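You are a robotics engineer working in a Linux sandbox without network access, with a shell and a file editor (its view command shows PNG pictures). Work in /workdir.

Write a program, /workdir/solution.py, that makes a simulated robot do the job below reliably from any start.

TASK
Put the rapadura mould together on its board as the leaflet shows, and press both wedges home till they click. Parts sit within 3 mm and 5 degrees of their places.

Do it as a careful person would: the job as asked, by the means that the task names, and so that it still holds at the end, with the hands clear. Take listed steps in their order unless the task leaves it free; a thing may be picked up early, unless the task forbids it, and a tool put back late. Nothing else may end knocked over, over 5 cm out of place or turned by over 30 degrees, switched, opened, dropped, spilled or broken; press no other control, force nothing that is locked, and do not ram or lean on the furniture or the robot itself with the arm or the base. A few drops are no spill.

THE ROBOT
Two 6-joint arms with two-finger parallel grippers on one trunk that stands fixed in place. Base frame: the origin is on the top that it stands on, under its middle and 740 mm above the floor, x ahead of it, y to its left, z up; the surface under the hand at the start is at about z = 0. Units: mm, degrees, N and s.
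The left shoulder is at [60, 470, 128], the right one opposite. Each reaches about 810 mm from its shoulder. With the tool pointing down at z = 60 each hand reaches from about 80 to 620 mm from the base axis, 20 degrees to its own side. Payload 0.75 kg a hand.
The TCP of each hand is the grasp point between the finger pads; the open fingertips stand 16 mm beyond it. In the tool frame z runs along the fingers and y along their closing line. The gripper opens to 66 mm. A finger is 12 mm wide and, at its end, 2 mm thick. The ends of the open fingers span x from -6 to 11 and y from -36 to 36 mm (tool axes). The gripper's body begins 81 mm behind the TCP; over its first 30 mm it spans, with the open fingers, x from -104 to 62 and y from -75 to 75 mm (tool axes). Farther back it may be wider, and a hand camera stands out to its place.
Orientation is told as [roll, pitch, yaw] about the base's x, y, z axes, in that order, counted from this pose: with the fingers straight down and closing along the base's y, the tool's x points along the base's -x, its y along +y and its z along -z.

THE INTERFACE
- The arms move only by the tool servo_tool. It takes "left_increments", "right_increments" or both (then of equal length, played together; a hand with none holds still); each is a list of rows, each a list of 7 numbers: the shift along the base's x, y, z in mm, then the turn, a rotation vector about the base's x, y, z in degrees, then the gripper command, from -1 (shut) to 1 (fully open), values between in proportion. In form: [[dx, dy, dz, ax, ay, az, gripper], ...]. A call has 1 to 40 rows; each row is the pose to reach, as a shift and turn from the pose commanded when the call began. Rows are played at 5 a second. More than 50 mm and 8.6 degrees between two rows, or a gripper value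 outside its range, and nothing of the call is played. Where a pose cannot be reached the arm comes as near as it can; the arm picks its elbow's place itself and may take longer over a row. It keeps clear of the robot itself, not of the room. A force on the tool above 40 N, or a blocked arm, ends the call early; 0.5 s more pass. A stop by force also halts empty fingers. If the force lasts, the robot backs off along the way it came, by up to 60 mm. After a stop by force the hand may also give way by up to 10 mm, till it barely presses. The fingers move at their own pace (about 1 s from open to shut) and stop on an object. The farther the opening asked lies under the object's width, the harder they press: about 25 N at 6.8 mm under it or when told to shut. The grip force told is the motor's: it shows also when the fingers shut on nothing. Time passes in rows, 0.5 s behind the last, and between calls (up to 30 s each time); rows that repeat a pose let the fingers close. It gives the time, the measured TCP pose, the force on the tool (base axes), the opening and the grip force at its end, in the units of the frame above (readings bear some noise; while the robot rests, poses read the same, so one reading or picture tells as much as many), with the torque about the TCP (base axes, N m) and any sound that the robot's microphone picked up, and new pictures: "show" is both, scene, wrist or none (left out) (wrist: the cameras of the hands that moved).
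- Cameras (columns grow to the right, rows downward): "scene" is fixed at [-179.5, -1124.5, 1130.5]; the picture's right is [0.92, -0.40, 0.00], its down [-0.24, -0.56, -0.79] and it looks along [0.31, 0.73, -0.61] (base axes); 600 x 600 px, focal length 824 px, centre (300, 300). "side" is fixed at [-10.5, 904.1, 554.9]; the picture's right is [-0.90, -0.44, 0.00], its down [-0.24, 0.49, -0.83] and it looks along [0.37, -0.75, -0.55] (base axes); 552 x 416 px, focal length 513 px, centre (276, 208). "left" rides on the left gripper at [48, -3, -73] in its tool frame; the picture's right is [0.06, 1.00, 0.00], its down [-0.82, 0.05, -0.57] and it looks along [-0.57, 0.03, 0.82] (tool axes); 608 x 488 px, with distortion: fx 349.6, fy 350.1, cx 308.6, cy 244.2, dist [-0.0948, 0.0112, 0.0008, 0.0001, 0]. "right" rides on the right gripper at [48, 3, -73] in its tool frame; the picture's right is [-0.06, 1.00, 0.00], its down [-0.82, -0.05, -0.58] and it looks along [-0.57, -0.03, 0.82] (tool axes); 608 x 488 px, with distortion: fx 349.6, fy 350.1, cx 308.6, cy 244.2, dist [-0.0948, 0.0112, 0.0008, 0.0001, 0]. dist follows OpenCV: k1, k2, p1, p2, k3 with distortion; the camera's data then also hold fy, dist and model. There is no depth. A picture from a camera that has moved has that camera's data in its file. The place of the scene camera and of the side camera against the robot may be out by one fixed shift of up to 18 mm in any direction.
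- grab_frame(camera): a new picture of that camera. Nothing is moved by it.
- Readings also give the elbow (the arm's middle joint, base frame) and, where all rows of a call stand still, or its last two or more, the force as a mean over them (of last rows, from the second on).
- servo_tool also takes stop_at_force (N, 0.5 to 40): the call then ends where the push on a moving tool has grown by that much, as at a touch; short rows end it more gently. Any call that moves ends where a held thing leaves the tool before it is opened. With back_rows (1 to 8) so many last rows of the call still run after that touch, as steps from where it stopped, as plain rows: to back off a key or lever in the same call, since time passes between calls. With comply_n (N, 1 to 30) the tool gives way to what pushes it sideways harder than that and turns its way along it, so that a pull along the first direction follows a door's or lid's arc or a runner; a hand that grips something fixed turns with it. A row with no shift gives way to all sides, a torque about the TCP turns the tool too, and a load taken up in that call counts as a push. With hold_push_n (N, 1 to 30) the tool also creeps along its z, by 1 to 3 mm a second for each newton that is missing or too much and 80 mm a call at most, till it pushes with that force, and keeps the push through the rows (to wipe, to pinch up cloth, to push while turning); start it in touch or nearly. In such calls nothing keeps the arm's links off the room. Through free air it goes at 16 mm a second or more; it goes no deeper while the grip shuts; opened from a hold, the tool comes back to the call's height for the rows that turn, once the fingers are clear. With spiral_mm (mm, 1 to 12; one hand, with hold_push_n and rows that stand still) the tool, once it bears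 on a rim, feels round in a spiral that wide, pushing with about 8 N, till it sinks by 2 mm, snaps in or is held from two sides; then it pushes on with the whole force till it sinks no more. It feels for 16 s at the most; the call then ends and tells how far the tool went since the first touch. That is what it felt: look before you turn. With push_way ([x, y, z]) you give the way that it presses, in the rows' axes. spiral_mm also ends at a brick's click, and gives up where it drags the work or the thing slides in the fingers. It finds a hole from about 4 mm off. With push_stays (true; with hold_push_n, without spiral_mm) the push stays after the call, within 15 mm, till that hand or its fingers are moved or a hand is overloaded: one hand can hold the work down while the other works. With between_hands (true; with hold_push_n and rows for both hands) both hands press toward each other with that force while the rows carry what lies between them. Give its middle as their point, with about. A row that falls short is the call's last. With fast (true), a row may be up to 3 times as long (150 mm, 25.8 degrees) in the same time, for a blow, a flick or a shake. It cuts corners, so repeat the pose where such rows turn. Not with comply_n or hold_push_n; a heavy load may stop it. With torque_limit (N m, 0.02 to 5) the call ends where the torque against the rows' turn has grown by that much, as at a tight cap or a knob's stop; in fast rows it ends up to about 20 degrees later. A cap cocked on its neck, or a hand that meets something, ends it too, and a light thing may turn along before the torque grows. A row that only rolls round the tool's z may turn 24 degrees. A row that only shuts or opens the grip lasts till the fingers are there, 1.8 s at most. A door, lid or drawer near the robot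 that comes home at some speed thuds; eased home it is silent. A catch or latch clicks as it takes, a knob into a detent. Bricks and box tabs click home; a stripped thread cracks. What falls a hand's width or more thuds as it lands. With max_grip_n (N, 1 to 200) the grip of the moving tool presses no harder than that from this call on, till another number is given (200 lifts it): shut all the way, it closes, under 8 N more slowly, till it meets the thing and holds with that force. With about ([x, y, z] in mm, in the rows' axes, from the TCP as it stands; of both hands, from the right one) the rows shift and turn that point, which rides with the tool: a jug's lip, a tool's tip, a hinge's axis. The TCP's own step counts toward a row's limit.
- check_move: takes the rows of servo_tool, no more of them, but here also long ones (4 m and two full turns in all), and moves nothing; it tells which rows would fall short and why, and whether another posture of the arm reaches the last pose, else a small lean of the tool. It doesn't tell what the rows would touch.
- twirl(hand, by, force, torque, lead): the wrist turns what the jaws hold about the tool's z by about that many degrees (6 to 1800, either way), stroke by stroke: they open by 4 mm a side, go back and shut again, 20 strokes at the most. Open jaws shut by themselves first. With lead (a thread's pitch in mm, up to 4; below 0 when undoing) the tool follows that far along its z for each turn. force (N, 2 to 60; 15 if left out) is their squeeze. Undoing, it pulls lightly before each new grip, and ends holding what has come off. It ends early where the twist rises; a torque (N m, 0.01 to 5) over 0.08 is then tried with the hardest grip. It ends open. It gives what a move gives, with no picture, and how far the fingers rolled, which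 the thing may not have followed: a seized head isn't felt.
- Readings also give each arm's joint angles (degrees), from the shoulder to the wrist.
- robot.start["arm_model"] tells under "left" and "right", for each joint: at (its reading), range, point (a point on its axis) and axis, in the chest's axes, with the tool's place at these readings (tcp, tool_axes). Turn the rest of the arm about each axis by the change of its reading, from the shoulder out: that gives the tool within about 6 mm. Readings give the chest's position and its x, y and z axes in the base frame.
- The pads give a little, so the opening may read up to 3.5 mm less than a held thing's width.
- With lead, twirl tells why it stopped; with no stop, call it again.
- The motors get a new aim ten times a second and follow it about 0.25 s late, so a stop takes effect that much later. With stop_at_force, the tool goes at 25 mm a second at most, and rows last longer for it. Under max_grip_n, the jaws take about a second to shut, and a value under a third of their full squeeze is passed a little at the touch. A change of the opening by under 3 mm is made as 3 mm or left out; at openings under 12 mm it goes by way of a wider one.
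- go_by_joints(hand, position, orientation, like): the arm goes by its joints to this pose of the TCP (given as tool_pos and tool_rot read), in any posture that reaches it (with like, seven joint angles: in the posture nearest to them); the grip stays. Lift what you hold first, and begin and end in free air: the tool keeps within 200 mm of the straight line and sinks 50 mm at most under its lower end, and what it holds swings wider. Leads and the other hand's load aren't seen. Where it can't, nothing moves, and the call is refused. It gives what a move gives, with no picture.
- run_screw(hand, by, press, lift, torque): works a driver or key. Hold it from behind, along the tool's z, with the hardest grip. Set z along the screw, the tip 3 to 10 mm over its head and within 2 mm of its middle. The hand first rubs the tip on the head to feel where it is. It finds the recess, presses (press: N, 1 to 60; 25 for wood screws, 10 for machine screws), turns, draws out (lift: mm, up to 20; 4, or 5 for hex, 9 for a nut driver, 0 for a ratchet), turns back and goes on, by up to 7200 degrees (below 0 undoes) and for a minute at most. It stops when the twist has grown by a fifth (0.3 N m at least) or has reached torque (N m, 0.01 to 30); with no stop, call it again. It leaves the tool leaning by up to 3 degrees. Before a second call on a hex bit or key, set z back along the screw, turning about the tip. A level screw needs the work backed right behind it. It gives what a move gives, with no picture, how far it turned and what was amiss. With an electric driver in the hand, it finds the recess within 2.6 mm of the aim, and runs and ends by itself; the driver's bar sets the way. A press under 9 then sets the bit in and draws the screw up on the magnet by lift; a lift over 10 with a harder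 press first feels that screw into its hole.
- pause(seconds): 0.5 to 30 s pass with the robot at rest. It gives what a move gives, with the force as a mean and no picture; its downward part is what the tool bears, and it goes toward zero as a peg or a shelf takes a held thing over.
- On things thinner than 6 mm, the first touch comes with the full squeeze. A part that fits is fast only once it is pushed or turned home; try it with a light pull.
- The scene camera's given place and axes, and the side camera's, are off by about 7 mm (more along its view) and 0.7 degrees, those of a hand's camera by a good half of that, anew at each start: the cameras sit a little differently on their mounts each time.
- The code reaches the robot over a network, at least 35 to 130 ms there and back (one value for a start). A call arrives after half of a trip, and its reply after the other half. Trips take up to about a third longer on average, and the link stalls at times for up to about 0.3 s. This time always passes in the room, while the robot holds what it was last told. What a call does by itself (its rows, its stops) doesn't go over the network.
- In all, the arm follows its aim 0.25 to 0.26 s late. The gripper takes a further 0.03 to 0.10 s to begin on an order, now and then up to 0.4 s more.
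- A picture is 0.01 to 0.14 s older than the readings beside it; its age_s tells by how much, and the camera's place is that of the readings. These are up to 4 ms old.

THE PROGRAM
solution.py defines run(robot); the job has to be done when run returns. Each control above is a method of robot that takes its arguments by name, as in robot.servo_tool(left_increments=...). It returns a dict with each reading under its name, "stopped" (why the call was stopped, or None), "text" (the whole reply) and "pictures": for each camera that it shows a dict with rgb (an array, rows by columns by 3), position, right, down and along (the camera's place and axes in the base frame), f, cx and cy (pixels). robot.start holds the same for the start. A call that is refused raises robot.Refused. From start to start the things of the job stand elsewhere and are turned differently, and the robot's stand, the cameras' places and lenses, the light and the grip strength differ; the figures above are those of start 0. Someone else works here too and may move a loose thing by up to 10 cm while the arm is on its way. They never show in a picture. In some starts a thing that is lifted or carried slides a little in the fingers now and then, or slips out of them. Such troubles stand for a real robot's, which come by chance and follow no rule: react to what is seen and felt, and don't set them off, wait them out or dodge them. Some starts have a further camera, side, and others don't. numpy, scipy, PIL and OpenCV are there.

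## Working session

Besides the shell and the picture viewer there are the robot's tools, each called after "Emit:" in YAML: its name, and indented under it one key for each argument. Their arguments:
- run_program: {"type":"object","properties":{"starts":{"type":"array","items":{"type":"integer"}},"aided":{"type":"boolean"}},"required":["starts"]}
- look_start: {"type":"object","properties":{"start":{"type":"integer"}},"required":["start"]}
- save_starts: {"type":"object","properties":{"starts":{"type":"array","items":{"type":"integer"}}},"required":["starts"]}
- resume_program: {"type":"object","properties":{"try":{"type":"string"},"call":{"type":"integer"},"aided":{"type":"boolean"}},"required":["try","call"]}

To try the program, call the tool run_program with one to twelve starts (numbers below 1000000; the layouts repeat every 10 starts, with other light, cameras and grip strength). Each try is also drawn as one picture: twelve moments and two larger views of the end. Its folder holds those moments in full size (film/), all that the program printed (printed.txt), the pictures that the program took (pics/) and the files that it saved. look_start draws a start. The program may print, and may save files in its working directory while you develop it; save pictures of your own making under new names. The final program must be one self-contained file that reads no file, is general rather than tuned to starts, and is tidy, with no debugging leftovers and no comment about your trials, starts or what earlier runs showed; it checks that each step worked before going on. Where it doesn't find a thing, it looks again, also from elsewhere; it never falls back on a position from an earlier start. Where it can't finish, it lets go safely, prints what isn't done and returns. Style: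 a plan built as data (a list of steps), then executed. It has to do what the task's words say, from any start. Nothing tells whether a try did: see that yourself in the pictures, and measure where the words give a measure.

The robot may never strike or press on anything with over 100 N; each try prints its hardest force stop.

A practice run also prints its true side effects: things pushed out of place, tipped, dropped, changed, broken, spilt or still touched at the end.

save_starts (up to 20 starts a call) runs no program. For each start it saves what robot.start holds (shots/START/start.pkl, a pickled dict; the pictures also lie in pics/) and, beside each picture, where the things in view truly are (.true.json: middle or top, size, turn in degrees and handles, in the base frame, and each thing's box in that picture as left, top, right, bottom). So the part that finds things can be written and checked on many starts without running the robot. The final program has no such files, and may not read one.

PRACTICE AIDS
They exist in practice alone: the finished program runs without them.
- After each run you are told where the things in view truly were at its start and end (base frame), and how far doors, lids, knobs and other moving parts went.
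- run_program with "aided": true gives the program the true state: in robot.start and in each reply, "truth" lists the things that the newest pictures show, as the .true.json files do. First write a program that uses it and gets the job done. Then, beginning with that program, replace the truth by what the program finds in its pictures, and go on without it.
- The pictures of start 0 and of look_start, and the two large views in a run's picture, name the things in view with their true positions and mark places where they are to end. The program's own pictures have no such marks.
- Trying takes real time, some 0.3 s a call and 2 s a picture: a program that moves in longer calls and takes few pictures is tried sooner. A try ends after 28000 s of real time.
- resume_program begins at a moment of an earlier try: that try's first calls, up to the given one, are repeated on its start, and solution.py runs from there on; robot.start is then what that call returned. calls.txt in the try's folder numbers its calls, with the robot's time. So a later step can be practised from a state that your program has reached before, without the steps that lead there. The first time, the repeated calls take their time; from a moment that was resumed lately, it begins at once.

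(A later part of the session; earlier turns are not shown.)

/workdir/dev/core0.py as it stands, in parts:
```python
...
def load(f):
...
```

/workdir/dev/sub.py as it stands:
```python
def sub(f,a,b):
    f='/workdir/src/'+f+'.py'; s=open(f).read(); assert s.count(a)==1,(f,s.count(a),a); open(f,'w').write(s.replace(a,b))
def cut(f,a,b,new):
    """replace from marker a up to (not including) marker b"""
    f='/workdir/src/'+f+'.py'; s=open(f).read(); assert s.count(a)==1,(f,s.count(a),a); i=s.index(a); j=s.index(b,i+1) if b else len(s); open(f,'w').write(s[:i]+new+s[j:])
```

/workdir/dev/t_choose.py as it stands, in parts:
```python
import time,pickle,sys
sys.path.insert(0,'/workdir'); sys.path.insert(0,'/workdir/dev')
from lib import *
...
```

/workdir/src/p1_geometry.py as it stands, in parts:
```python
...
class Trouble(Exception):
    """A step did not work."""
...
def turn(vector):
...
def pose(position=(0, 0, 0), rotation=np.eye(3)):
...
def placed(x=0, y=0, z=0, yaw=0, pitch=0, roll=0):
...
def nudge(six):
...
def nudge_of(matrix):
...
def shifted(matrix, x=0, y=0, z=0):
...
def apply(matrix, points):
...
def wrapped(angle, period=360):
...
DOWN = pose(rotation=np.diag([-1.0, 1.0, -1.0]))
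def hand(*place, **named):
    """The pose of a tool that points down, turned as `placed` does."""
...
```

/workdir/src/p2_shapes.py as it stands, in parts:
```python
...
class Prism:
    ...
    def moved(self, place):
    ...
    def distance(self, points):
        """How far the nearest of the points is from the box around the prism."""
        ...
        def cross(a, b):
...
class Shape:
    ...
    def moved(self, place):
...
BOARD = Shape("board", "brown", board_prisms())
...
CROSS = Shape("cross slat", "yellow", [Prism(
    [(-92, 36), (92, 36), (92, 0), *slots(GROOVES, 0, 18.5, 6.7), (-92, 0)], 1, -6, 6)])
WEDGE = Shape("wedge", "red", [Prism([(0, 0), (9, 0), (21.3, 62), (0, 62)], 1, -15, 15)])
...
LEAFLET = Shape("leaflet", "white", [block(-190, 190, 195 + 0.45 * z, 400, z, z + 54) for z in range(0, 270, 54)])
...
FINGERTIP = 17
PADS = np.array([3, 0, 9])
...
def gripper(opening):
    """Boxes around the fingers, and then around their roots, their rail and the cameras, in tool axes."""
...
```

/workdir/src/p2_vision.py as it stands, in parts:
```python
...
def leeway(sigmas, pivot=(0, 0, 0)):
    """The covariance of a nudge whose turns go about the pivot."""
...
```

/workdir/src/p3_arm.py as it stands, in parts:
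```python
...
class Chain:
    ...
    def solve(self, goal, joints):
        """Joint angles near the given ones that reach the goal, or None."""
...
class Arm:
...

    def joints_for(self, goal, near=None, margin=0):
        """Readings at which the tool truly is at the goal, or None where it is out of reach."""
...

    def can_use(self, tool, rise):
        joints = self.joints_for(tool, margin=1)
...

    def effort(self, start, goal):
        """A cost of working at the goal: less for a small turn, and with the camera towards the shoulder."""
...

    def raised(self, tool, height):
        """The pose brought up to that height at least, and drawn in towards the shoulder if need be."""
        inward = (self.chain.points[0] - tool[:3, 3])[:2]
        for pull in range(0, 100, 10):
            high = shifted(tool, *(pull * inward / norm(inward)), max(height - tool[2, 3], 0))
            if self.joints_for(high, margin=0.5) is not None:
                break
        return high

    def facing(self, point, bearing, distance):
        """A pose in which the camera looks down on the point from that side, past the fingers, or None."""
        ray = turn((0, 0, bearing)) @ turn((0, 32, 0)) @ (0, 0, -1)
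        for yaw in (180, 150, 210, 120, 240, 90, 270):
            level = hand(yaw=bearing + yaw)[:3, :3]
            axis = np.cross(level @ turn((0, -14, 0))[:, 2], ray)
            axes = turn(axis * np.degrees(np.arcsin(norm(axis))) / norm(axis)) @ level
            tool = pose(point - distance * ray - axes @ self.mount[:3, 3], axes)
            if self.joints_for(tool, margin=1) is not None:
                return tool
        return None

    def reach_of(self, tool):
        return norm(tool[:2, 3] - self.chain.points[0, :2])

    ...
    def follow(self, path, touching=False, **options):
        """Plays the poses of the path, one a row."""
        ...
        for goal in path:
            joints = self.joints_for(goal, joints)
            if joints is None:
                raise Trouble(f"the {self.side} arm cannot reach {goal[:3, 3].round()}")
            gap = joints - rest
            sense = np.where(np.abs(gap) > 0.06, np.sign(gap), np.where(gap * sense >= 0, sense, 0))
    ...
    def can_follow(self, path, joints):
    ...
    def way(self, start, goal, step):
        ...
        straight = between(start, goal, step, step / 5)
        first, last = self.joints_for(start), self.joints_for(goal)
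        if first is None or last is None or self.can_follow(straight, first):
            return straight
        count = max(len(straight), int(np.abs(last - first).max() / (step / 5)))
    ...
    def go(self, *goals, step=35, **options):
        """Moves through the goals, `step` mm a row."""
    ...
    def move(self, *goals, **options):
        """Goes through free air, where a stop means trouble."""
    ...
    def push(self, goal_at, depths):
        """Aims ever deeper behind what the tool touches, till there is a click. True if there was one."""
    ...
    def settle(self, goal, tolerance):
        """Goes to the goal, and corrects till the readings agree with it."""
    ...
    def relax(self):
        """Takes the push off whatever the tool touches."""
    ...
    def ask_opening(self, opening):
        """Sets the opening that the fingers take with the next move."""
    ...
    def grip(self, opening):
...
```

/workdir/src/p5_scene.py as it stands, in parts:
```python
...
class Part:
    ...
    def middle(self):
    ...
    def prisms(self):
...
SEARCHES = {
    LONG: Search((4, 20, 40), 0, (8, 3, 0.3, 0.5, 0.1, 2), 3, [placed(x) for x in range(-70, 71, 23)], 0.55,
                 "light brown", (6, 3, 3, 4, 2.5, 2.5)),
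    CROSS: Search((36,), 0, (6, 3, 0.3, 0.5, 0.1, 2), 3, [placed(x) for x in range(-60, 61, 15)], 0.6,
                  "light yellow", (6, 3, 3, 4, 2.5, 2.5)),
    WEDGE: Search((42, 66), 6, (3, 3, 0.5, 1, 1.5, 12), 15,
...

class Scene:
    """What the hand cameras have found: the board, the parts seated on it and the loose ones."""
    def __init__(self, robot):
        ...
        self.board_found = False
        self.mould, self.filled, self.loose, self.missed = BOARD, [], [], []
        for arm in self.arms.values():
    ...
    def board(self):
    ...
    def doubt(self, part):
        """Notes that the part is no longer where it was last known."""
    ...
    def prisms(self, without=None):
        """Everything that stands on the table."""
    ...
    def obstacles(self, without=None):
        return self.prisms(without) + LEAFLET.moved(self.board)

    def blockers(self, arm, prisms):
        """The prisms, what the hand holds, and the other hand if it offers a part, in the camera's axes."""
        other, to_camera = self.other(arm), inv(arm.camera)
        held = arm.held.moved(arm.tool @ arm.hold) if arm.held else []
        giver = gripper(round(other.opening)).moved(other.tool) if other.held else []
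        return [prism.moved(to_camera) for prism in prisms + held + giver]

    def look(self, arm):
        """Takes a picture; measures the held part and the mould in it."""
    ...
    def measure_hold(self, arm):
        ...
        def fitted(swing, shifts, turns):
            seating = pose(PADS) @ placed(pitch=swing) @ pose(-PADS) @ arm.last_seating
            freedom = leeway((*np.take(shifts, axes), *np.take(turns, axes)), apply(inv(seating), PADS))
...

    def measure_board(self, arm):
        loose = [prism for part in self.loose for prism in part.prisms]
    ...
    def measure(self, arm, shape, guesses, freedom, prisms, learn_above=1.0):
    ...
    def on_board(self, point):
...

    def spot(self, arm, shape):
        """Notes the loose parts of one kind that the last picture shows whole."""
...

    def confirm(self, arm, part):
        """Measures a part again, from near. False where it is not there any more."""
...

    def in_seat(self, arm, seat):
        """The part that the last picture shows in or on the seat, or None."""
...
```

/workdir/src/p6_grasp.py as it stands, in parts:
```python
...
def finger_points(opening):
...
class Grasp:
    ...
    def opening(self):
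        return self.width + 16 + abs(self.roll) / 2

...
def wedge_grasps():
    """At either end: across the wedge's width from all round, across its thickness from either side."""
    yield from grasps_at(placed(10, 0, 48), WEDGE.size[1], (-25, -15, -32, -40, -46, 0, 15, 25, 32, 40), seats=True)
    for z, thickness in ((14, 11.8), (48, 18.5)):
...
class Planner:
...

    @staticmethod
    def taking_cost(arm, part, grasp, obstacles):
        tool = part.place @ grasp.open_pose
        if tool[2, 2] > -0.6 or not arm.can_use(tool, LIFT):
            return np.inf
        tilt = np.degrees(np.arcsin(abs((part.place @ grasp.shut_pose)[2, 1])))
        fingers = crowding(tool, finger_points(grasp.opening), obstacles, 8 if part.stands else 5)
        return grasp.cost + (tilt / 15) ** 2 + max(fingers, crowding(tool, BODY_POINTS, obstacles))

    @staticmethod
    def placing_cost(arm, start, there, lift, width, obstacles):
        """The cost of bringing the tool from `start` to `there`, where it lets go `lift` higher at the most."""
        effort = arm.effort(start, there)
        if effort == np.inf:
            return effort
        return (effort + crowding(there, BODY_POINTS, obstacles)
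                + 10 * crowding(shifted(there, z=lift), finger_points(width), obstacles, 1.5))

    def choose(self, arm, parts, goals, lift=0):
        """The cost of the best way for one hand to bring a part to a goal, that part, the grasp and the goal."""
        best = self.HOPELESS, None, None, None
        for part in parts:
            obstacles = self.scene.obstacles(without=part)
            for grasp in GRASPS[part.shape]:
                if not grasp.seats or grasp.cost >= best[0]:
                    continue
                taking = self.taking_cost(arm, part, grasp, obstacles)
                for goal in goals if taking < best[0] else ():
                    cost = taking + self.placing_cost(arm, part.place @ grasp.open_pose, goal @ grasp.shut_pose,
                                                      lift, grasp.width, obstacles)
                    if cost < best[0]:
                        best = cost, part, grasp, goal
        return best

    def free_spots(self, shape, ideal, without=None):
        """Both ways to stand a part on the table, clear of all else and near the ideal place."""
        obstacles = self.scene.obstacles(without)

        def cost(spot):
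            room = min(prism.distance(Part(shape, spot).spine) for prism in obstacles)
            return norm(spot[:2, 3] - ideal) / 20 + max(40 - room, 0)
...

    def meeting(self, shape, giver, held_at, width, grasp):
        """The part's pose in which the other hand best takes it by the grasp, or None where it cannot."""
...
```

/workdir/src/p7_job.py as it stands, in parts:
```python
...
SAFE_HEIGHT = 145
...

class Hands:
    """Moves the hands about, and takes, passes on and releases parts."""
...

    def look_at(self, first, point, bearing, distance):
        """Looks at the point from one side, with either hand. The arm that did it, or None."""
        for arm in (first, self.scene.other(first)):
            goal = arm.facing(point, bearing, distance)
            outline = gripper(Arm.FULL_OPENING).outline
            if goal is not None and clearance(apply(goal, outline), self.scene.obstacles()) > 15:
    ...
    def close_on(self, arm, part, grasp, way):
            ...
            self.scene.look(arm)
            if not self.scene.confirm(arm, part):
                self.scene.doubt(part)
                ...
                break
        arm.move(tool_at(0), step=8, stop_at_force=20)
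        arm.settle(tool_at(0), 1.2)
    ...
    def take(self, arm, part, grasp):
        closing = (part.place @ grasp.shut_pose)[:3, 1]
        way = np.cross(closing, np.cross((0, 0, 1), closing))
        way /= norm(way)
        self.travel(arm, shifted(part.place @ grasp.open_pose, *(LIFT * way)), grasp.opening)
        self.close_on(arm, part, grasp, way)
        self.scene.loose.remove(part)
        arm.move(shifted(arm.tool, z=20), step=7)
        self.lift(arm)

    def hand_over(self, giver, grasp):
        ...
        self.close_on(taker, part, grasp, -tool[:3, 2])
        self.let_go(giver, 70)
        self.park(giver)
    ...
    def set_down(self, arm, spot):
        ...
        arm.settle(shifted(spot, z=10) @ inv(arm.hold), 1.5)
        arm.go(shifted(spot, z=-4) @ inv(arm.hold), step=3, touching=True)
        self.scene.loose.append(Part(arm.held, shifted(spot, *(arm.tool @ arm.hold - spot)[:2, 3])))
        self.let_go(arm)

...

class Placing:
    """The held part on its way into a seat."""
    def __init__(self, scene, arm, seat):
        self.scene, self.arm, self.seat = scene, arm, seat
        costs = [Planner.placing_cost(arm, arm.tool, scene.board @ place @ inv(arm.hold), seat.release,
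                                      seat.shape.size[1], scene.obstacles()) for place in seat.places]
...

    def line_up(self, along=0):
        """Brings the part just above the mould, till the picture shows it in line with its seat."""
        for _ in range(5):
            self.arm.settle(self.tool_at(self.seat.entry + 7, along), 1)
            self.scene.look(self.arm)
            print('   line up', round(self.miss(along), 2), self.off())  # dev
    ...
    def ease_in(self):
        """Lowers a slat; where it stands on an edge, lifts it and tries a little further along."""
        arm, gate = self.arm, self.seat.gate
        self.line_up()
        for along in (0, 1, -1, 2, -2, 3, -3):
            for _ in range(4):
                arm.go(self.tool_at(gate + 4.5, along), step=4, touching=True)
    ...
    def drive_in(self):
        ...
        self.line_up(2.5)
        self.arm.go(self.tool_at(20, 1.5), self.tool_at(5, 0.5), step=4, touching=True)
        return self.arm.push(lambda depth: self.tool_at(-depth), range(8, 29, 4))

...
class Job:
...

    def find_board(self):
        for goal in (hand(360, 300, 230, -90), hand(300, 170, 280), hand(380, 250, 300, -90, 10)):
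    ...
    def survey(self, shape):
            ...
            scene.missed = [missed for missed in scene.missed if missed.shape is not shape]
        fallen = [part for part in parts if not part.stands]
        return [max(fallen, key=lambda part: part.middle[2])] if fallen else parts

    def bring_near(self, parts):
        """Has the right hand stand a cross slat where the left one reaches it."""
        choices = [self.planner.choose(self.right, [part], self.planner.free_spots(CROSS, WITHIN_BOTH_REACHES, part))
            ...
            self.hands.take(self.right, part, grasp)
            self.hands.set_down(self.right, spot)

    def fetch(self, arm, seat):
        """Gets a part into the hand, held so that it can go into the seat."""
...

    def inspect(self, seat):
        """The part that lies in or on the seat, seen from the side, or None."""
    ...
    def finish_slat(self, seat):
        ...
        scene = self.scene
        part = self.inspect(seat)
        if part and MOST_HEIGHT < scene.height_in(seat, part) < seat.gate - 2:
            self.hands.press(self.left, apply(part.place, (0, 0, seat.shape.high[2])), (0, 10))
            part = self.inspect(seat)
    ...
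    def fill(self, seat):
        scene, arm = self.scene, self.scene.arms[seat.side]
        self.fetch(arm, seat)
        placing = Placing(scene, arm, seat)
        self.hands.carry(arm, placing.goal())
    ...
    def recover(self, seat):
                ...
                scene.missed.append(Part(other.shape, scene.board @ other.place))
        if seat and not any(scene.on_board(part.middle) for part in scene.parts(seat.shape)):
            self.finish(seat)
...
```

View /workdir/v/m.png

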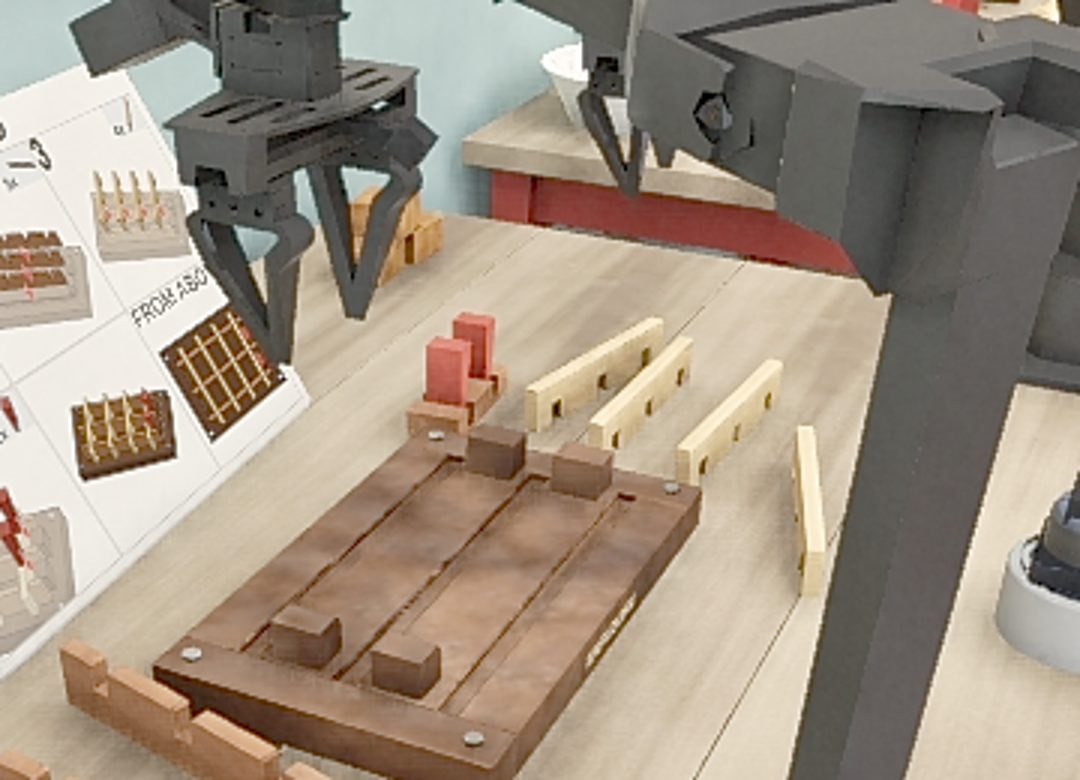

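```bash
cd /workdir; awk '$1>=166 && $1<=191' runs/018_start63/out.txt | cut -c1-130; awk '$1>=112 && $1<=124' runs/018_start65/out.txt | cut -c1-130; python3 dev/best.py 018_start65:118 018_start65:121 018_start65:124 018_start65:134 018_start65:217 018_start63:177; cat dev/best.py dev/replay.py
```

```text
167    take 32 [-0.5 -1.1 -0.5 -0.3 -0.   0. ]
173    gripped 10.7 [-3.1  0.8 -3.2]
177       still 0.45 slid 0.86 [ 1.6  0.  -1.  -0.  -3.2 -0. ]
182       still 0.74 slid 0.88 [-0.9 -0.1  1.1 -0.   1.8  0.3]
182    line up 4.34 [ 2.4 -1.7 38.9 -0.1  1.1  0. ]
187    line up 0.76 [ 0.2 -0.8 42.1 -0.  -0.   0. ]
191    hover 0 [ 0.9 -0.5 21.5 -0.  -0.1  0.1] [-0.4  0.2 -1.4]
116    take 32 [ -0.8 -10.4   0.6   0.   -0.    0. ]
121    take 32 [ 0.1  8.7  7.  -0.4 -0.  -0.1]
124    take 32 [ 0.5  0.7 -0.7  0.2  0.1 -0.1]
"""best.py run:call ... : last fit of the picture, cropped"""
from lib import *
import cv2
ims=[];sc=1.0
for w in sys.argv[1:]:
    r,k=w.split(':');k=int(k); d=glob.glob(f'/workdir/runs/{r}')[0]; log=pickle.load(open(d+'/log.pkl','rb')); log=load_log(d); F=pickle.load(open(d+'/fits.pkl','rb'))
    k=max(i for i in range(k+1) if log[i][2]['pictures']); p=next(iter(log[k][2]['pictures'].values())); im=(255*(p['rgb']/255.)**.8).astype(np.uint8)
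    fs=[f for f in F if f['call']==k]
    for f,c in ((fs[0],(0,255,255)),(fs[-1],(0,0,255))):
        for u in f['px'].astype(float): cv2.circle(im,tuple(np.round(u*16).astype(int).tolist()),12,c,-1,cv2.LINE_AA,4)
    im=np.ascontiguousarray(im[::-1,::-1]); cv2.putText(im,w+' '+' '.join(f"{f['name'][0]}{f['score']:.2f}/{f['count']}" for f in fs),(4,14),0,.42,(255,255,0),1,cv2.LINE_AA); ims.append(Image.fromarray(im))
tile(ims,'v/m.png',min(3,len(ims)))
"""Replays a logged run through its own solution.py; hook(S) may patch the module first."""
from lib import *
import types,tempfile
class Out(Exception): pass
def replay(d,hook=None,source=None,upto=10**9):
    log=load_log(d); S=types.ModuleType('S'); sys.modules['S']=S
    exec(compile(open(source or d+'/solution.py').read(),'sol','exec'),S.__dict__)
    class R:
        start=log[0][2]; Refused=type('Refused',(Exception,),{}); k=0
        def __getattr__(s,name):
            def call(**kw):
                R.k+=1
                if R.k>=min(len(log),upto) or log[R.k][0]!=name: raise Out(f'{R.k} {name}')
                return log[R.k][2]
            return call
    S.R=R; S.LOG=log
    if hook: hook(S)
    here=os.getcwd(); os.chdir(tempfile.mkdtemp())
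    try: S.run(R())
    finally: os.chdir(here)
    return S
```

View /workdir/v/m.png

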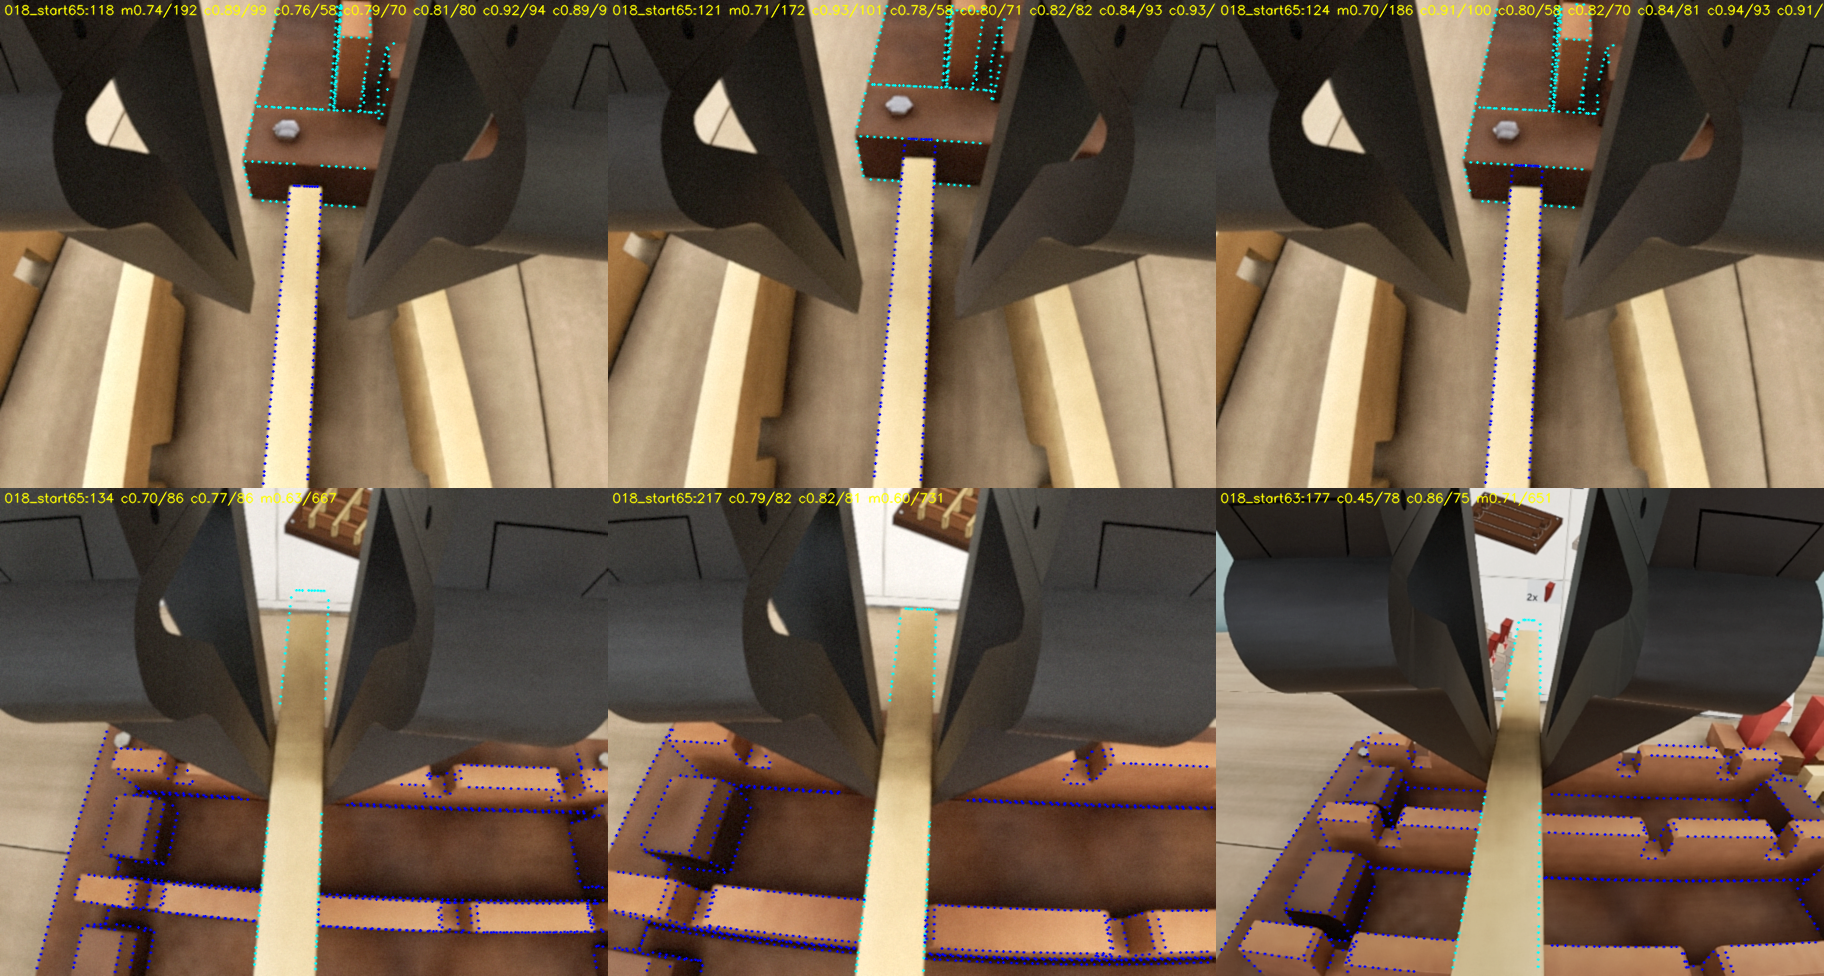

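```bash
cd /workdir; cat > /tmp/e2.py <<'E'
import sys; sys.path.insert(0,'/workdir/dev')
from sub import *
# ---- arm
cut('p3_arm','    def joints_for','    def can_use','''    def posture(self, goal, near=None):
        """Readings at which the tool truly is at the goal, whatever the joints' limits; or None."""
        offsets = self.estimate.joint_offsets(self)
        joints = self.chain.solve(goal, (self.joints if near is None else near) + offsets)
        return None if joints is None else wrapped(joints - offsets)

    def joints_for(self, goal, near=None, margin=0):
        """The posture for the goal, or None where that is out of reach."""
        joints, (low, high) = self.posture(goal, near), self.limits.T
        within = joints is not None and np.all((joints > low + 6 * margin) & (joints < high - margin))
        return joints if within else None

''')
cut('p3_arm','    def raised','    def reach_of','''    def raised(self, tool, height):
        """The pose brought up to that height at least, and drawn in or ahead if the arm's reach asks for it."""
        inward, high = (self.chain.points[0] - tool[:3, 3])[:2], shifted(tool, z=max(height - tool[2, 3], 0))
        shifts = [pull * inward / norm(inward) + (ahead, 0) for pull, ahead in product(range(0, 100, 10), (0, 15, 30))]
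        for shift in sorted(shifts, key=norm):
            if self.joints_for(shifted(high, *shift), margin=0.3) is not None:
                return shifted(high, *shift)
        return high

    def facing(self, point, bearing, distance, slant):
        """A pose in which the camera looks down on the point, at a slant and past the fingers, or None."""
        ray = turn((0, 0, bearing)) @ turn((0, -slant, 0)) @ (0, 0, -1)
        for yaw in (0, 30, -30, 60, -60, 90, -90):
            level = hand(yaw=bearing + yaw)[:3, :3]
            axis = np.cross(level @ turn((0, -14, 0))[:, 2], ray)
            axes = turn(axis * np.degrees(np.arcsin(norm(axis))) / norm(axis)) @ level
            tool = pose(point - distance * ray - axes @ self.mount[:3, 3], axes)
            if self.joints_for(tool, margin=1) is not None:
                return tool
        return None

''')
sub('p3_arm','''            joints = self.joints_for(goal, joints)
            if joints is None:
                raise Trouble(f"the {self.side} arm cannot reach {goal[:3, 3].round()}")
''','''            wanted = self.posture(goal, joints)
            if wanted is None or np.abs(np.clip(wanted, *self.limits.T) - wanted).max() > 5:
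                raise Trouble(f"the {self.side} arm cannot reach {goal[:3, 3].round()}")
            joints = np.clip(wanted, *self.limits.T)
''')
sub('p3_arm','''        first, last = self.joints_for(start), self.joints_for(goal)
        if first is None or last is None or self.can_follow(straight, first):
''','''        first, last = self.posture(start), self.posture(goal)
        if first is None or last is None or len(straight) < 3 or self.can_follow(straight, first):
''')
E
python3 /tmp/e2.py; python3 - <<'E'
import numpy as np, sys
sys.path.insert(0,'/workdir'); import solution as S
print(S.turn((0,32,0))@(0,0,-1), S.hand(yaw=180)[:3,:3]@S.turn((0,-14,0))[:,2], S.hand(yaw=0)[:3,:3]@S.turn((0,-14,0))[:,2])
E
```

```text
[-0.52991926  0.         -0.8480481 ] [-2.41921896e-01  2.96268875e-17 -9.70295726e-01] [ 0.2419219   0.         -0.97029573]
```

```bash
cd /workdir; cat > /tmp/e3.py <<'E'
import sys; sys.path.insert(0,'/workdir/dev')
from sub import *
sub('p3_arm','turn((0, -slant, 0)) @ (0, 0, -1)\n        for yaw in (0, 30, -30, 60, -60, 90, -90):','turn((0, slant, 0)) @ (0, 0, -1)\n        for yaw in (180, 150, 210, 120, 240, 90, 270):')
sub('p3_arm','looks down on the point, at a slant and past the fingers, or None','looks at the point from that side, past the fingers, or None')
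# ---- scene
sub('p5_scene','self.mould, self.filled, self.loose, self.missed = BOARD, [], [], []','self.mould, self.filled, self.loose, self.missed, self.pockets = BOARD, [], [], [], []')
sub('p5_scene','return self.prisms(without) + LEAFLET.moved(self.board)','return self.prisms(without) + self.pockets + LEAFLET.moved(self.board)')
cut('p5_scene','    def blockers(self, arm','    def look(self','''    def blockers(self, arm, prisms):
        """The prisms, and the other hand if it is at work, in the camera's axes."""
        other, to_camera = self.other(arm), inv(arm.camera)
        other_hand = gripper(round(other.opening)).moved(other.tool) if other.held else []
        return [prism.moved(to_camera) for prism in prisms + other_hand]

''')
cut('p5_scene','    def measure_board','    def find_board','''    def watch(self, arm):
        """Measures from the side, with the free hand's camera, how the other hand holds its part."""
        holder = self.other(arm)
        self.look(arm)
        guesses = [holder.tool @ swung(holder.hold, swing) @ placed(along, 0, -slide)
                   for swing, along, slide in product((0, -9, 9), (0, -10, 10), (0, 8))]
        freedom = leeway((4, 0.5, 3, 0.7, 3, 0.4), apply(inv(holder.hold), PADS))
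        place, fit = self.measure(arm, holder.held, guesses, freedom, self.prisms())
        change = nudge_of(inv(holder.tool @ holder.hold) @ place)
        print('      watch', round(fit.score, 2), fit.count, change)  # dev
        if fit.score > 0.6 and fit.count > 40:
            holder.hold = holder.last_seating = holder.hold @ nudge(change * (1, 0, 1, 0, 1, 0))

    def measure_board(self, arm):
        held = [Part(holder.held, holder.tool @ holder.hold) for holder in self.arms.values() if holder.held]
        in_front = [prism for part in self.loose + held for prism in part.prisms]
        return self.estimate.fit(arm.view, self.mould, lambda: inv(arm.camera) @ self.board,
                                 leeway((0.3,) * 3 + (0.06,) * 3), self.blockers(arm, in_front), learn_above=0.42)

''')
sub('p5_scene','seating = pose(PADS) @ placed(pitch=swing) @ pose(-PADS) @ arm.last_seating','seating = swung(arm.last_seating, swing)')
sub('p5_scene','''class Scene:''','''def swung(hold, angle):
    """How a part sits in the fingers after it has swung about their pads."""
    return pose(PADS) @ placed(pitch=angle) @ pose(-PADS) @ hold


class Scene:''')
cut('p5_scene','    def confirm','    def in_seat','''    def confirm(self, arm, part, first):
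        """Measures a part from near, the first time with wider doubts. False where it is not there any more."""
        shape, search = part.shape, SEARCHES[part.shape]
        if part.stands:
            freedom = leeway(np.minimum(search.sigmas, 5 if first else 2), shape.middle * (1, 1, 0))
            mistakes = search.mistakes
        else:
            freedom = leeway(search.lying_sigmas, shape.middle)
            mistakes = [pose(shift) for shift in 7 * np.vstack([np.eye(3), -np.eye(3)])]
        guesses = [part.place] + [part.place @ mistake for mistake in mistakes if first]
        place, fit = self.measure(arm, shape, guesses, freedom, self.prisms(without=part), search.least_score)
        print('     confirm', round(fit.score, 2), fit.count, nudge_of(inv(part.place) @ place)) if not part.stands or fit.score < 0.65 else 0  # dev
        if fit.score > search.least_score:
            part.place = place
        return fit.score > search.least_score

''')
sub('p5_scene','''    def spot(self, arm, shape):''','''    def in_the_way(self, part):
        """Whether a loose part lies where the mould goes."""
        outline = apply(inv(self.board) @ part.place, part.shape.outline)
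        return np.all(np.abs(outline[:, :2]) < (150, 100), axis=1).any()

    def spot(self, arm, shape):''')
# ---- grasps
sub('p6_grasp',"grasps_at(placed(10, 0, 48), WEDGE","grasps_at(placed(6, 0, 48), WEDGE")
sub('p6_grasp',"return self.width + 16 + abs(self.roll) / 2","return self.width + (16 if self.seats else 13) + abs(self.roll) / 2")
sub('p6_grasp','''        fingers = crowding(tool, finger_points(grasp.opening), obstacles, 8 if part.stands else 5)
        return grasp.cost''','''        fingers = crowding(tool, finger_points(grasp.opening), obstacles, 8 if part.stands else 5)
        if fingers > 5 and not part.stands:
            return np.inf
        return grasp.cost''')
sub('p6_grasp','''    def meeting(self''','''    def way_out(self, part):
        """The short slide over the table that leaves most room around a lying part."""
        obstacles = self.scene.obstacles(without=part)
        points = np.vstack([part.spine, apply(part.place, part.shape.outline)]) * (1, 1, 0) + (0, 0, 10)

        def room(shift):
            return min(prism.distance(points + shift) for prism in obstacles)

        shifts = [turn((0, 0, yaw)) @ (length, 0, 0) for yaw, length in product(range(0, 360, 20), (20, 35, 50, 65))]
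        return max(shifts, key=lambda shift: min(room(shift), 32) + min(room(shift / 2), 5) - norm(shift) / 20)

    def touching(self, point, start):
        """The cost, the arm and the pose with which shut fingertips best bear down on the point."""
        obstacles = self.scene.obstacles()
        tools = [hand(*point, yaw, lean) @ pose((-PADS[0], 0, -FINGERTIP))
                 for yaw, lean in product(range(0, 360, 30), (0, 12, -12, 24, -24))]
        return min(((arm.effort(arm.tool, tool) + 100 * (1 + tool[2, 2]) + (arm is not start)
                     + crowding(shifted(tool, z=6), finger_points(0), obstacles, 4), arm, tool)
                    for arm, tool in product(self.scene.arms.values(), tools)), key=lambda choice: choice[0])

    def meeting(self''')
# ---- hands
sub('p7_job','''    def look_at(self, first, point, bearing, distance):
        """Looks at the point from one side, with either hand. The arm that did it, or None."""
        for arm in (first, self.scene.other(first)):
            goal = arm.facing(point, bearing, distance)
''','''    def look_at(self, first, point, bearing, distance):
        """Looks at the point from one side, with either hand. The arm that did it, or None."""
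        for arm in (first, self.scene.other(first)):
            goal = arm.facing(point, bearing, distance, 32)
''')
sub('p7_job','if not self.scene.confirm(arm, part):','if not self.scene.confirm(arm, part, lift == LIFT):')
sub('p7_job','arm.move(tool_at(0), step=8, stop_at_force=20)','arm.move(tool_at(0), step=6)')
cut('p7_job','        closing = (part.place @ grasp.shut_pose)','        self.travel(arm, shifted(part','''        way = upward(part.place @ grasp.shut_pose)
''')
sub('p7_job','''        self.scene.loose.remove(part)
''','''        self.scene.loose.remove(part)
        self.scene.pockets += part.pocket
''')
sub('p7_job','''class Hands:''','''def upward(tool):
    """The steepest way along which open fingers slide off what they hold."""
    way = np.cross(tool[:3, 1], np.cross((0, 0, 1), tool[:3, 1]))
    return way / norm(way)


class Hands:''')
sub('p7_job','self.let_go(giver, 70)','self.let_go(giver)')
cut('p7_job','''    @staticmethod
    def let_go''','class Placing','''    @staticmethod
    def let_go(arm):
        """Opens the fingers and draws them off: upward near the table, backward in the air."""
        arm.held = None
        arm.relax()
        arm.grip(min(arm.opening + 14, arm.FULL_OPENING))
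        way = 35 * upward(arm.tool) if arm.tool[2, 3] < SAFE_HEIGHT else -70 * arm.tool[:3, 2]
        arm.move(arm.raised(shifted(arm.tool, *way), 0), step=10)
        arm.grip(arm.FULL_OPENING)

    def poise(self, first, point):
        """Brings the shut fingertips of either hand just over the point. That arm, and its pose at the touch."""
        cost, arm, tool = self.planner.touching(point, first)
        if cost > Planner.HOPELESS:
            raise Trouble(f"no fingertip gets at {point.round()}")
        self.travel(arm, shifted(tool, z=25), 0)
        self.scene.look(arm)
        arm.settle(shifted(tool, z=8), 1.2)
        return arm, tool

    def press(self, first, point, way, depths):
        """Presses on the point, ever deeper along `way`. True as soon as something clicks."""
        arm, tool = self.poise(first, point)
        clicked = arm.push(lambda depth: shifted(tool, *np.multiply(depth, way)), depths)
        arm.move(shifted(tool, z=25), step=10)
        return clicked

    def slide_clear(self, first, part):
        """Draws a lying part, under the fingertips, away from what it lies against."""
        shift, solid = self.planner.way_out(part), part.shape.middle + (0, 0, 9 * (part.shape is CROSS))
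        face = np.argmax(np.abs(part.place[2, :3]) / part.shape.size)
        solid[face] += np.sign(part.place[2, face]) * part.shape.size[face] / 2
        print('  slide', apply(part.place, solid), shift)  # dev
        arm, tool = self.poise(first, apply(part.place, solid))
        arm.go(shifted(tool, z=-6), shifted(tool, *shift[:2], 6 - apply(part.place, solid)[2]), step=4, touching=True)
        arm.move(shifted(arm.tool, z=35), step=10)
        part.place = shifted(part.place, *shift)
        self.scene.doubt(part)


''')
# ---- placing
sub('p7_job','''        self.scene, self.arm, self.seat = scene, arm, seat
''','''        self.scene, self.arm, self.seat, self.watcher = scene, arm, seat, None
''')
sub('p7_job','''    def line_up(self, along=0):''','''    def post_watcher(self):
        """Has the free hand look on from the side, from where a slat's slide in the fingers shows best."""
        other = self.scene.other(self.arm)
        goal = other.facing(self.goal(self.seat.entry + 20)[:3, 3], -90, 285, 55)
        if goal is not None:
            other.ask_opening(other.FULL_OPENING)
            other.move(shifted(goal, y=-60), goal, step=42)
            self.watcher = other
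            self.scene.watch(other)

    def look(self):
        self.scene.look(self.arm)
        if self.watcher:
            self.scene.watch(self.watcher)

    def line_up(self, along=0):''')
sub('p7_job','''along), 1)
            self.scene.look(self.arm)''','''along), 1)
            self.look()''')
sub('p7_job','''step=3, touching=True)
            self.scene.look(arm)
            print('   peck''','''step=3, touching=True)
            self.look()
            print('   peck''')
sub('p7_job','''        arm, gate = self.arm, self.seat.gate
''','''        arm, gate = self.arm, self.seat.gate
        if self.seat.shape is CROSS:
            self.post_watcher()
''')
sub('p7_job','''self.tool_at(20, 1.5), self.tool_at(5, 0.5), step=4, touching=True)
        return self.arm.push(lambda depth: self.tool_at(-depth), range(8, 29, 4))''','''self.tool_at(20, 1), self.tool_at(5, -0.5), step=4, touching=True)
        return self.arm.push(lambda depth: self.tool_at(-depth, -1), range(8, 29, 4))''')
# ---- job
sub('p7_job','''        fallen = [part for part in parts if not part.stands]
        return [max(fallen, key=lambda part: part.middle[2])] if fallen else parts
''','''        urgent = [part for part in parts if not part.stands and (scene.in_the_way(part) or part.middle[2] > 30)]
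        if urgent:
            return [max(urgent, key=lambda part: part.middle[2])]
        return [part for part in parts if part.stands] or parts
''')
cut('p7_job','    def fetch(self','    def inspect','''    def pass_to(self, arm, part, goals, seat):
        """Takes up a part that lies awkwardly, and hands it on till the arm holds it right. False if there is no way."""
        holder, grasps = self.planner.relay(arm, part, goals, seat.release)
        if holder:
            print('  relay', holder.side, part.middle, [(g.shut_pose[:3, 3].round().tolist(), g.shut_pose[:3, 2].round(1).tolist()) for g in grasps])  # dev
            self.hands.take(holder, part, grasps[0])
        for offered in grasps[1:]:
            self.hands.hand_over(holder, offered)
            holder = self.scene.other(holder)
        return holder is not None

    def fetch(self, arm, seat):
        """Gets a part into the hand, held so that it can go into the seat."""
        goals = [self.scene.board @ place for place in seat.places]
        for rounds_left in (3, 2, 1, 0):
            parts = self.survey(seat.shape)
            cost, part, grasp, _ = self.planner.choose(arm, parts, goals, seat.release)
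            if seat.shape is CROSS and cost > Planner.EASY and rounds_left == 3 and self.bring_near(parts):
                continue
            if cost > Planner.FAIR and any(self.pass_to(arm, awkward, goals, seat) for awkward in parts):
                return
            if part:
                print('  chose', part.middle, nudge_of(grasp.open_pose @ DOWN), round(cost, 1))  # dev
                self.hands.take(arm, part, grasp)
                return
            if rounds_left and not parts[0].stands:
                self.hands.slide_clear(arm, parts[0])
            else:
                self.scene.doubt(parts[0])
        raise Trouble(f"no {seat.shape.name} can be taken")

    def put_aside(self, part):
        """Takes a part off the board and lays it on the table."""
        obstacles = self.scene.obstacles(without=part)
        costs = {(arm, grasp): Planner.taking_cost(arm, part, grasp, obstacles)
                 for arm, grasp in product((self.left, self.right), GRASPS[part.shape])}
        arm, grasp = min(costs, key=costs.get)
        if costs[arm, grasp] > Planner.HOPELESS:
            self.scene.doubt(part)
            raise Trouble(f"a {part.shape.name} lies in the way")
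        self.hands.take(arm, part, grasp)
        self.hands.set_down(arm, self.planner.resting_place(arm))

''')
sub('p7_job','''            self.hands.set_down(self.right, spot)
''','''            self.hands.set_down(self.right, spot)
        return cost < Planner.FAIR
''')
sub('p7_job','"""Has the right hand stand a cross slat where the left one reaches it."""','"""Has the right hand stand a cross slat where the left one reaches it. False if it cannot."""')
sub('p7_job','self.hands.press(self.left, apply(part.place, (0, 0, seat.shape.high[2])), (0, 10))','self.hands.press(self.left, apply(part.place, (0, 0, seat.shape.high[2])), (0, 0, -1), (0, 10))')
sub('p7_job','''        part = self.inspect(seat)
        if part and not self.hands.press(self.right, apply(part.place, (9, 0, WEDGE.high[2])), range(8, 45, 4)):
''','''        part, way = self.inspect(seat), self.scene.board[:3, :3] @ (-0.2, 0, -1)
        if part and not self.hands.press(self.right, apply(part.place, (5, 0, WEDGE.high[2])), way, range(8, 37, 4)):
''')
sub('p7_job','''        self.fetch(arm, seat)
        placing''','''        for part in [part for part in scene.loose if part.shape is not seat.shape and scene.in_the_way(part)]:
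            self.put_aside(part)
        self.fetch(arm, seat)
        placing''')
sub('p7_job','not any(scene.on_board(part.middle) for part in scene.parts(seat.shape))','not any(scene.in_the_way(part) for part in scene.parts(seat.shape))')
E
python3 /tmp/e3.py; cat > src/x_drop2.py <<'E'

_carry=Hands.carry; _state={}
_run0=run
def run(robot):
    rng=np.random.default_rng(int(abs(robot.start['pictures']['left']['rgb'].astype(int).sum())))
    _state.update(rng=rng,todo={int(rng.integers(0,3)),int(rng.integers(3,7)),int(rng.integers(7,9))})
    _run0(robot)
def carry(self,arm,goal):
    n=len(self.scene.filled); rng=_state['rng']
    if n in _state['todo'] and goal[2,3]>20:
        _state['todo'].remove(n)
        over=arm.raised(goal@inv(arm.hold),arm.tool[2,3]); path=[arm.tool]+arm.way(arm.tool,over,10)
        k=int(rng.integers(0,len(path)-2)); arm.go(path[k])
        arm.lost=Part(arm.held,arm.tool@arm.hold); arm.held=None; arm.ask_opening(45); arm.follow(path[k:k+3])
        raise Trouble('forced drop')
    _carry(self,arm,goal)
Hands.carry=carry
E
cat > build.sh <<'E'
#!/bin/bash
cd /workdir; cat src/p1_geometry.py src/p2_shapes.py src/p2_vision.py src/p3_arm.py src/p4_estimate.py src/p5_scene.py src/p5b_fallen.py src/p6_grasp.py src/p7_job.py > solution.py
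if [ "$1" = final ]; then python3 dev/strip.py; else if [ -n "$1" ]; then cat src/$1.py >> solution.py; fi; cat src/logger.py >> solution.py; fi
python3 -c "import solution"
E
./build.sh; cd dev; python3 - <<'E'
from lib import *
sys.path.insert(0,'/workdir'); import solution as S
class R: start=pickle.load(open('/workdir/shots/0/start.pkl','rb'))
j=S.Job(R); sc=j.scene
for bx in (320,370):
    sc.estimate.suppose_board(S.placed(bx,150,0,-90)); sc.board_found=True
    for seat in S.SEATS[3:7]:
        G=sc.board@seat.place; g=j.right.facing(S.shifted(G,z=56)[:3,3],-90,285,55)
        gaps=[]
        for gr in S.GRASPS[S.CROSS]:
          if gr.seats and not gr.roll:
            for z in (0,90):
                L=S.shifted(G,z=z)@gr.shut_pose
                gaps.append(min(p.distance(S.apply(g,S.gripper(66).outline)) for p in S.gripper(26).moved(L)))
        print(bx,G[:3,3],g[:3,3].round(),g[:3,2].round(2),j.right.joints_for(g).round(),j.right.joints_for(S.shifted(g,y=-60)) is not None,round(min(gaps)))
E
```

```text
320 [320. 185.  30.] [323.  35. 226.] [-0.    0.66 -0.75] [ 55.  20.  73.  27.  55. -44.] True 57
320 [320. 115.  30.] [323. -35. 226.] [-0.    0.66 -0.75] [ 49.   9.  89.  32.  54. -53.] True 57
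320 [320.  45.  30.] [ 323. -105.  226.] [-0.    0.66 -0.75] [ 42.  -1. 101.  36.  56. -63.] True 57
320 [320. 255.  30.] [323. 105. 226.] [-0.    0.66 -0.75] [ 59.  34.  49.  22.  62. -35.] True 57
370 [370. 185.  30.] [373.  35. 226.] [-0.    0.66 -0.75] [ 50.  27.  62.  29.  61. -47.] True 57
370 [370. 115.  30.] [373. -35. 226.] [-0.    0.66 -0.75] [ 44.  15.  79.  33.  59. -57.] True 57
370 [370.  45.  30.] [ 373. -105.  226.] [-0.    0.66 -0.75] [ 37.   7.  92.  37.  60. -66.] True 57
370 [370. 255.  30.] [373. 105. 226.] [-0.    0.66 -0.75] [ 55.  45.  30.  24.  71. -36.] True 57
```

```bash
cd /workdir; ls; cat build.sh; wc -l src/*.py; ls runs | tail -20
```

```text
build.sh
dev
pics
runs
shots
solution.py
src
src_ctx3
src_ctx4
start0
v
#!/bin/bash
cd /workdir; cat src/p1_geometry.py src/p2_shapes.py src/p2_vision.py src/p3_arm.py src/p4_estimate.py src/p5_scene.py src/p5b_fallen.py src/p6_grasp.py src/p7_job.py > solution.py
if [ "$1" = final ]; then python3 dev/strip.py; else if [ -n "$1" ]; then cat src/$1.py >> solution.py; fi; cat src/logger.py >> solution.py; fi
python3 -c "import solution"
   35 src/logger.py
   92 src/p1_geometry.py
  129 src/p2_shapes.py
  197 src/p2_vision.py
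  257 src/p3_arm.py
   56 src/p4_estimate.py
  279 src/p5_scene.py
  106 src/p5b_fallen.py
  213 src/p6_grasp.py
  514 src/p7_job.py
    6 src/stub_est.py
   12 src/x_check.py
   25 src/x_drop.py
   17 src/x_drop2.py
   11 src/x_fric.py
   18 src/x_survey.py
 1967 total
017_start50
017_start51
017_start52
017_start53
017_start55
017_start56
017_start57
017_start58
018_start20
018_start30
018_start31
018_start38
018_start41
018_start43
018_start60
018_start61
018_start62
018_start63
018_start64
018_start65
```

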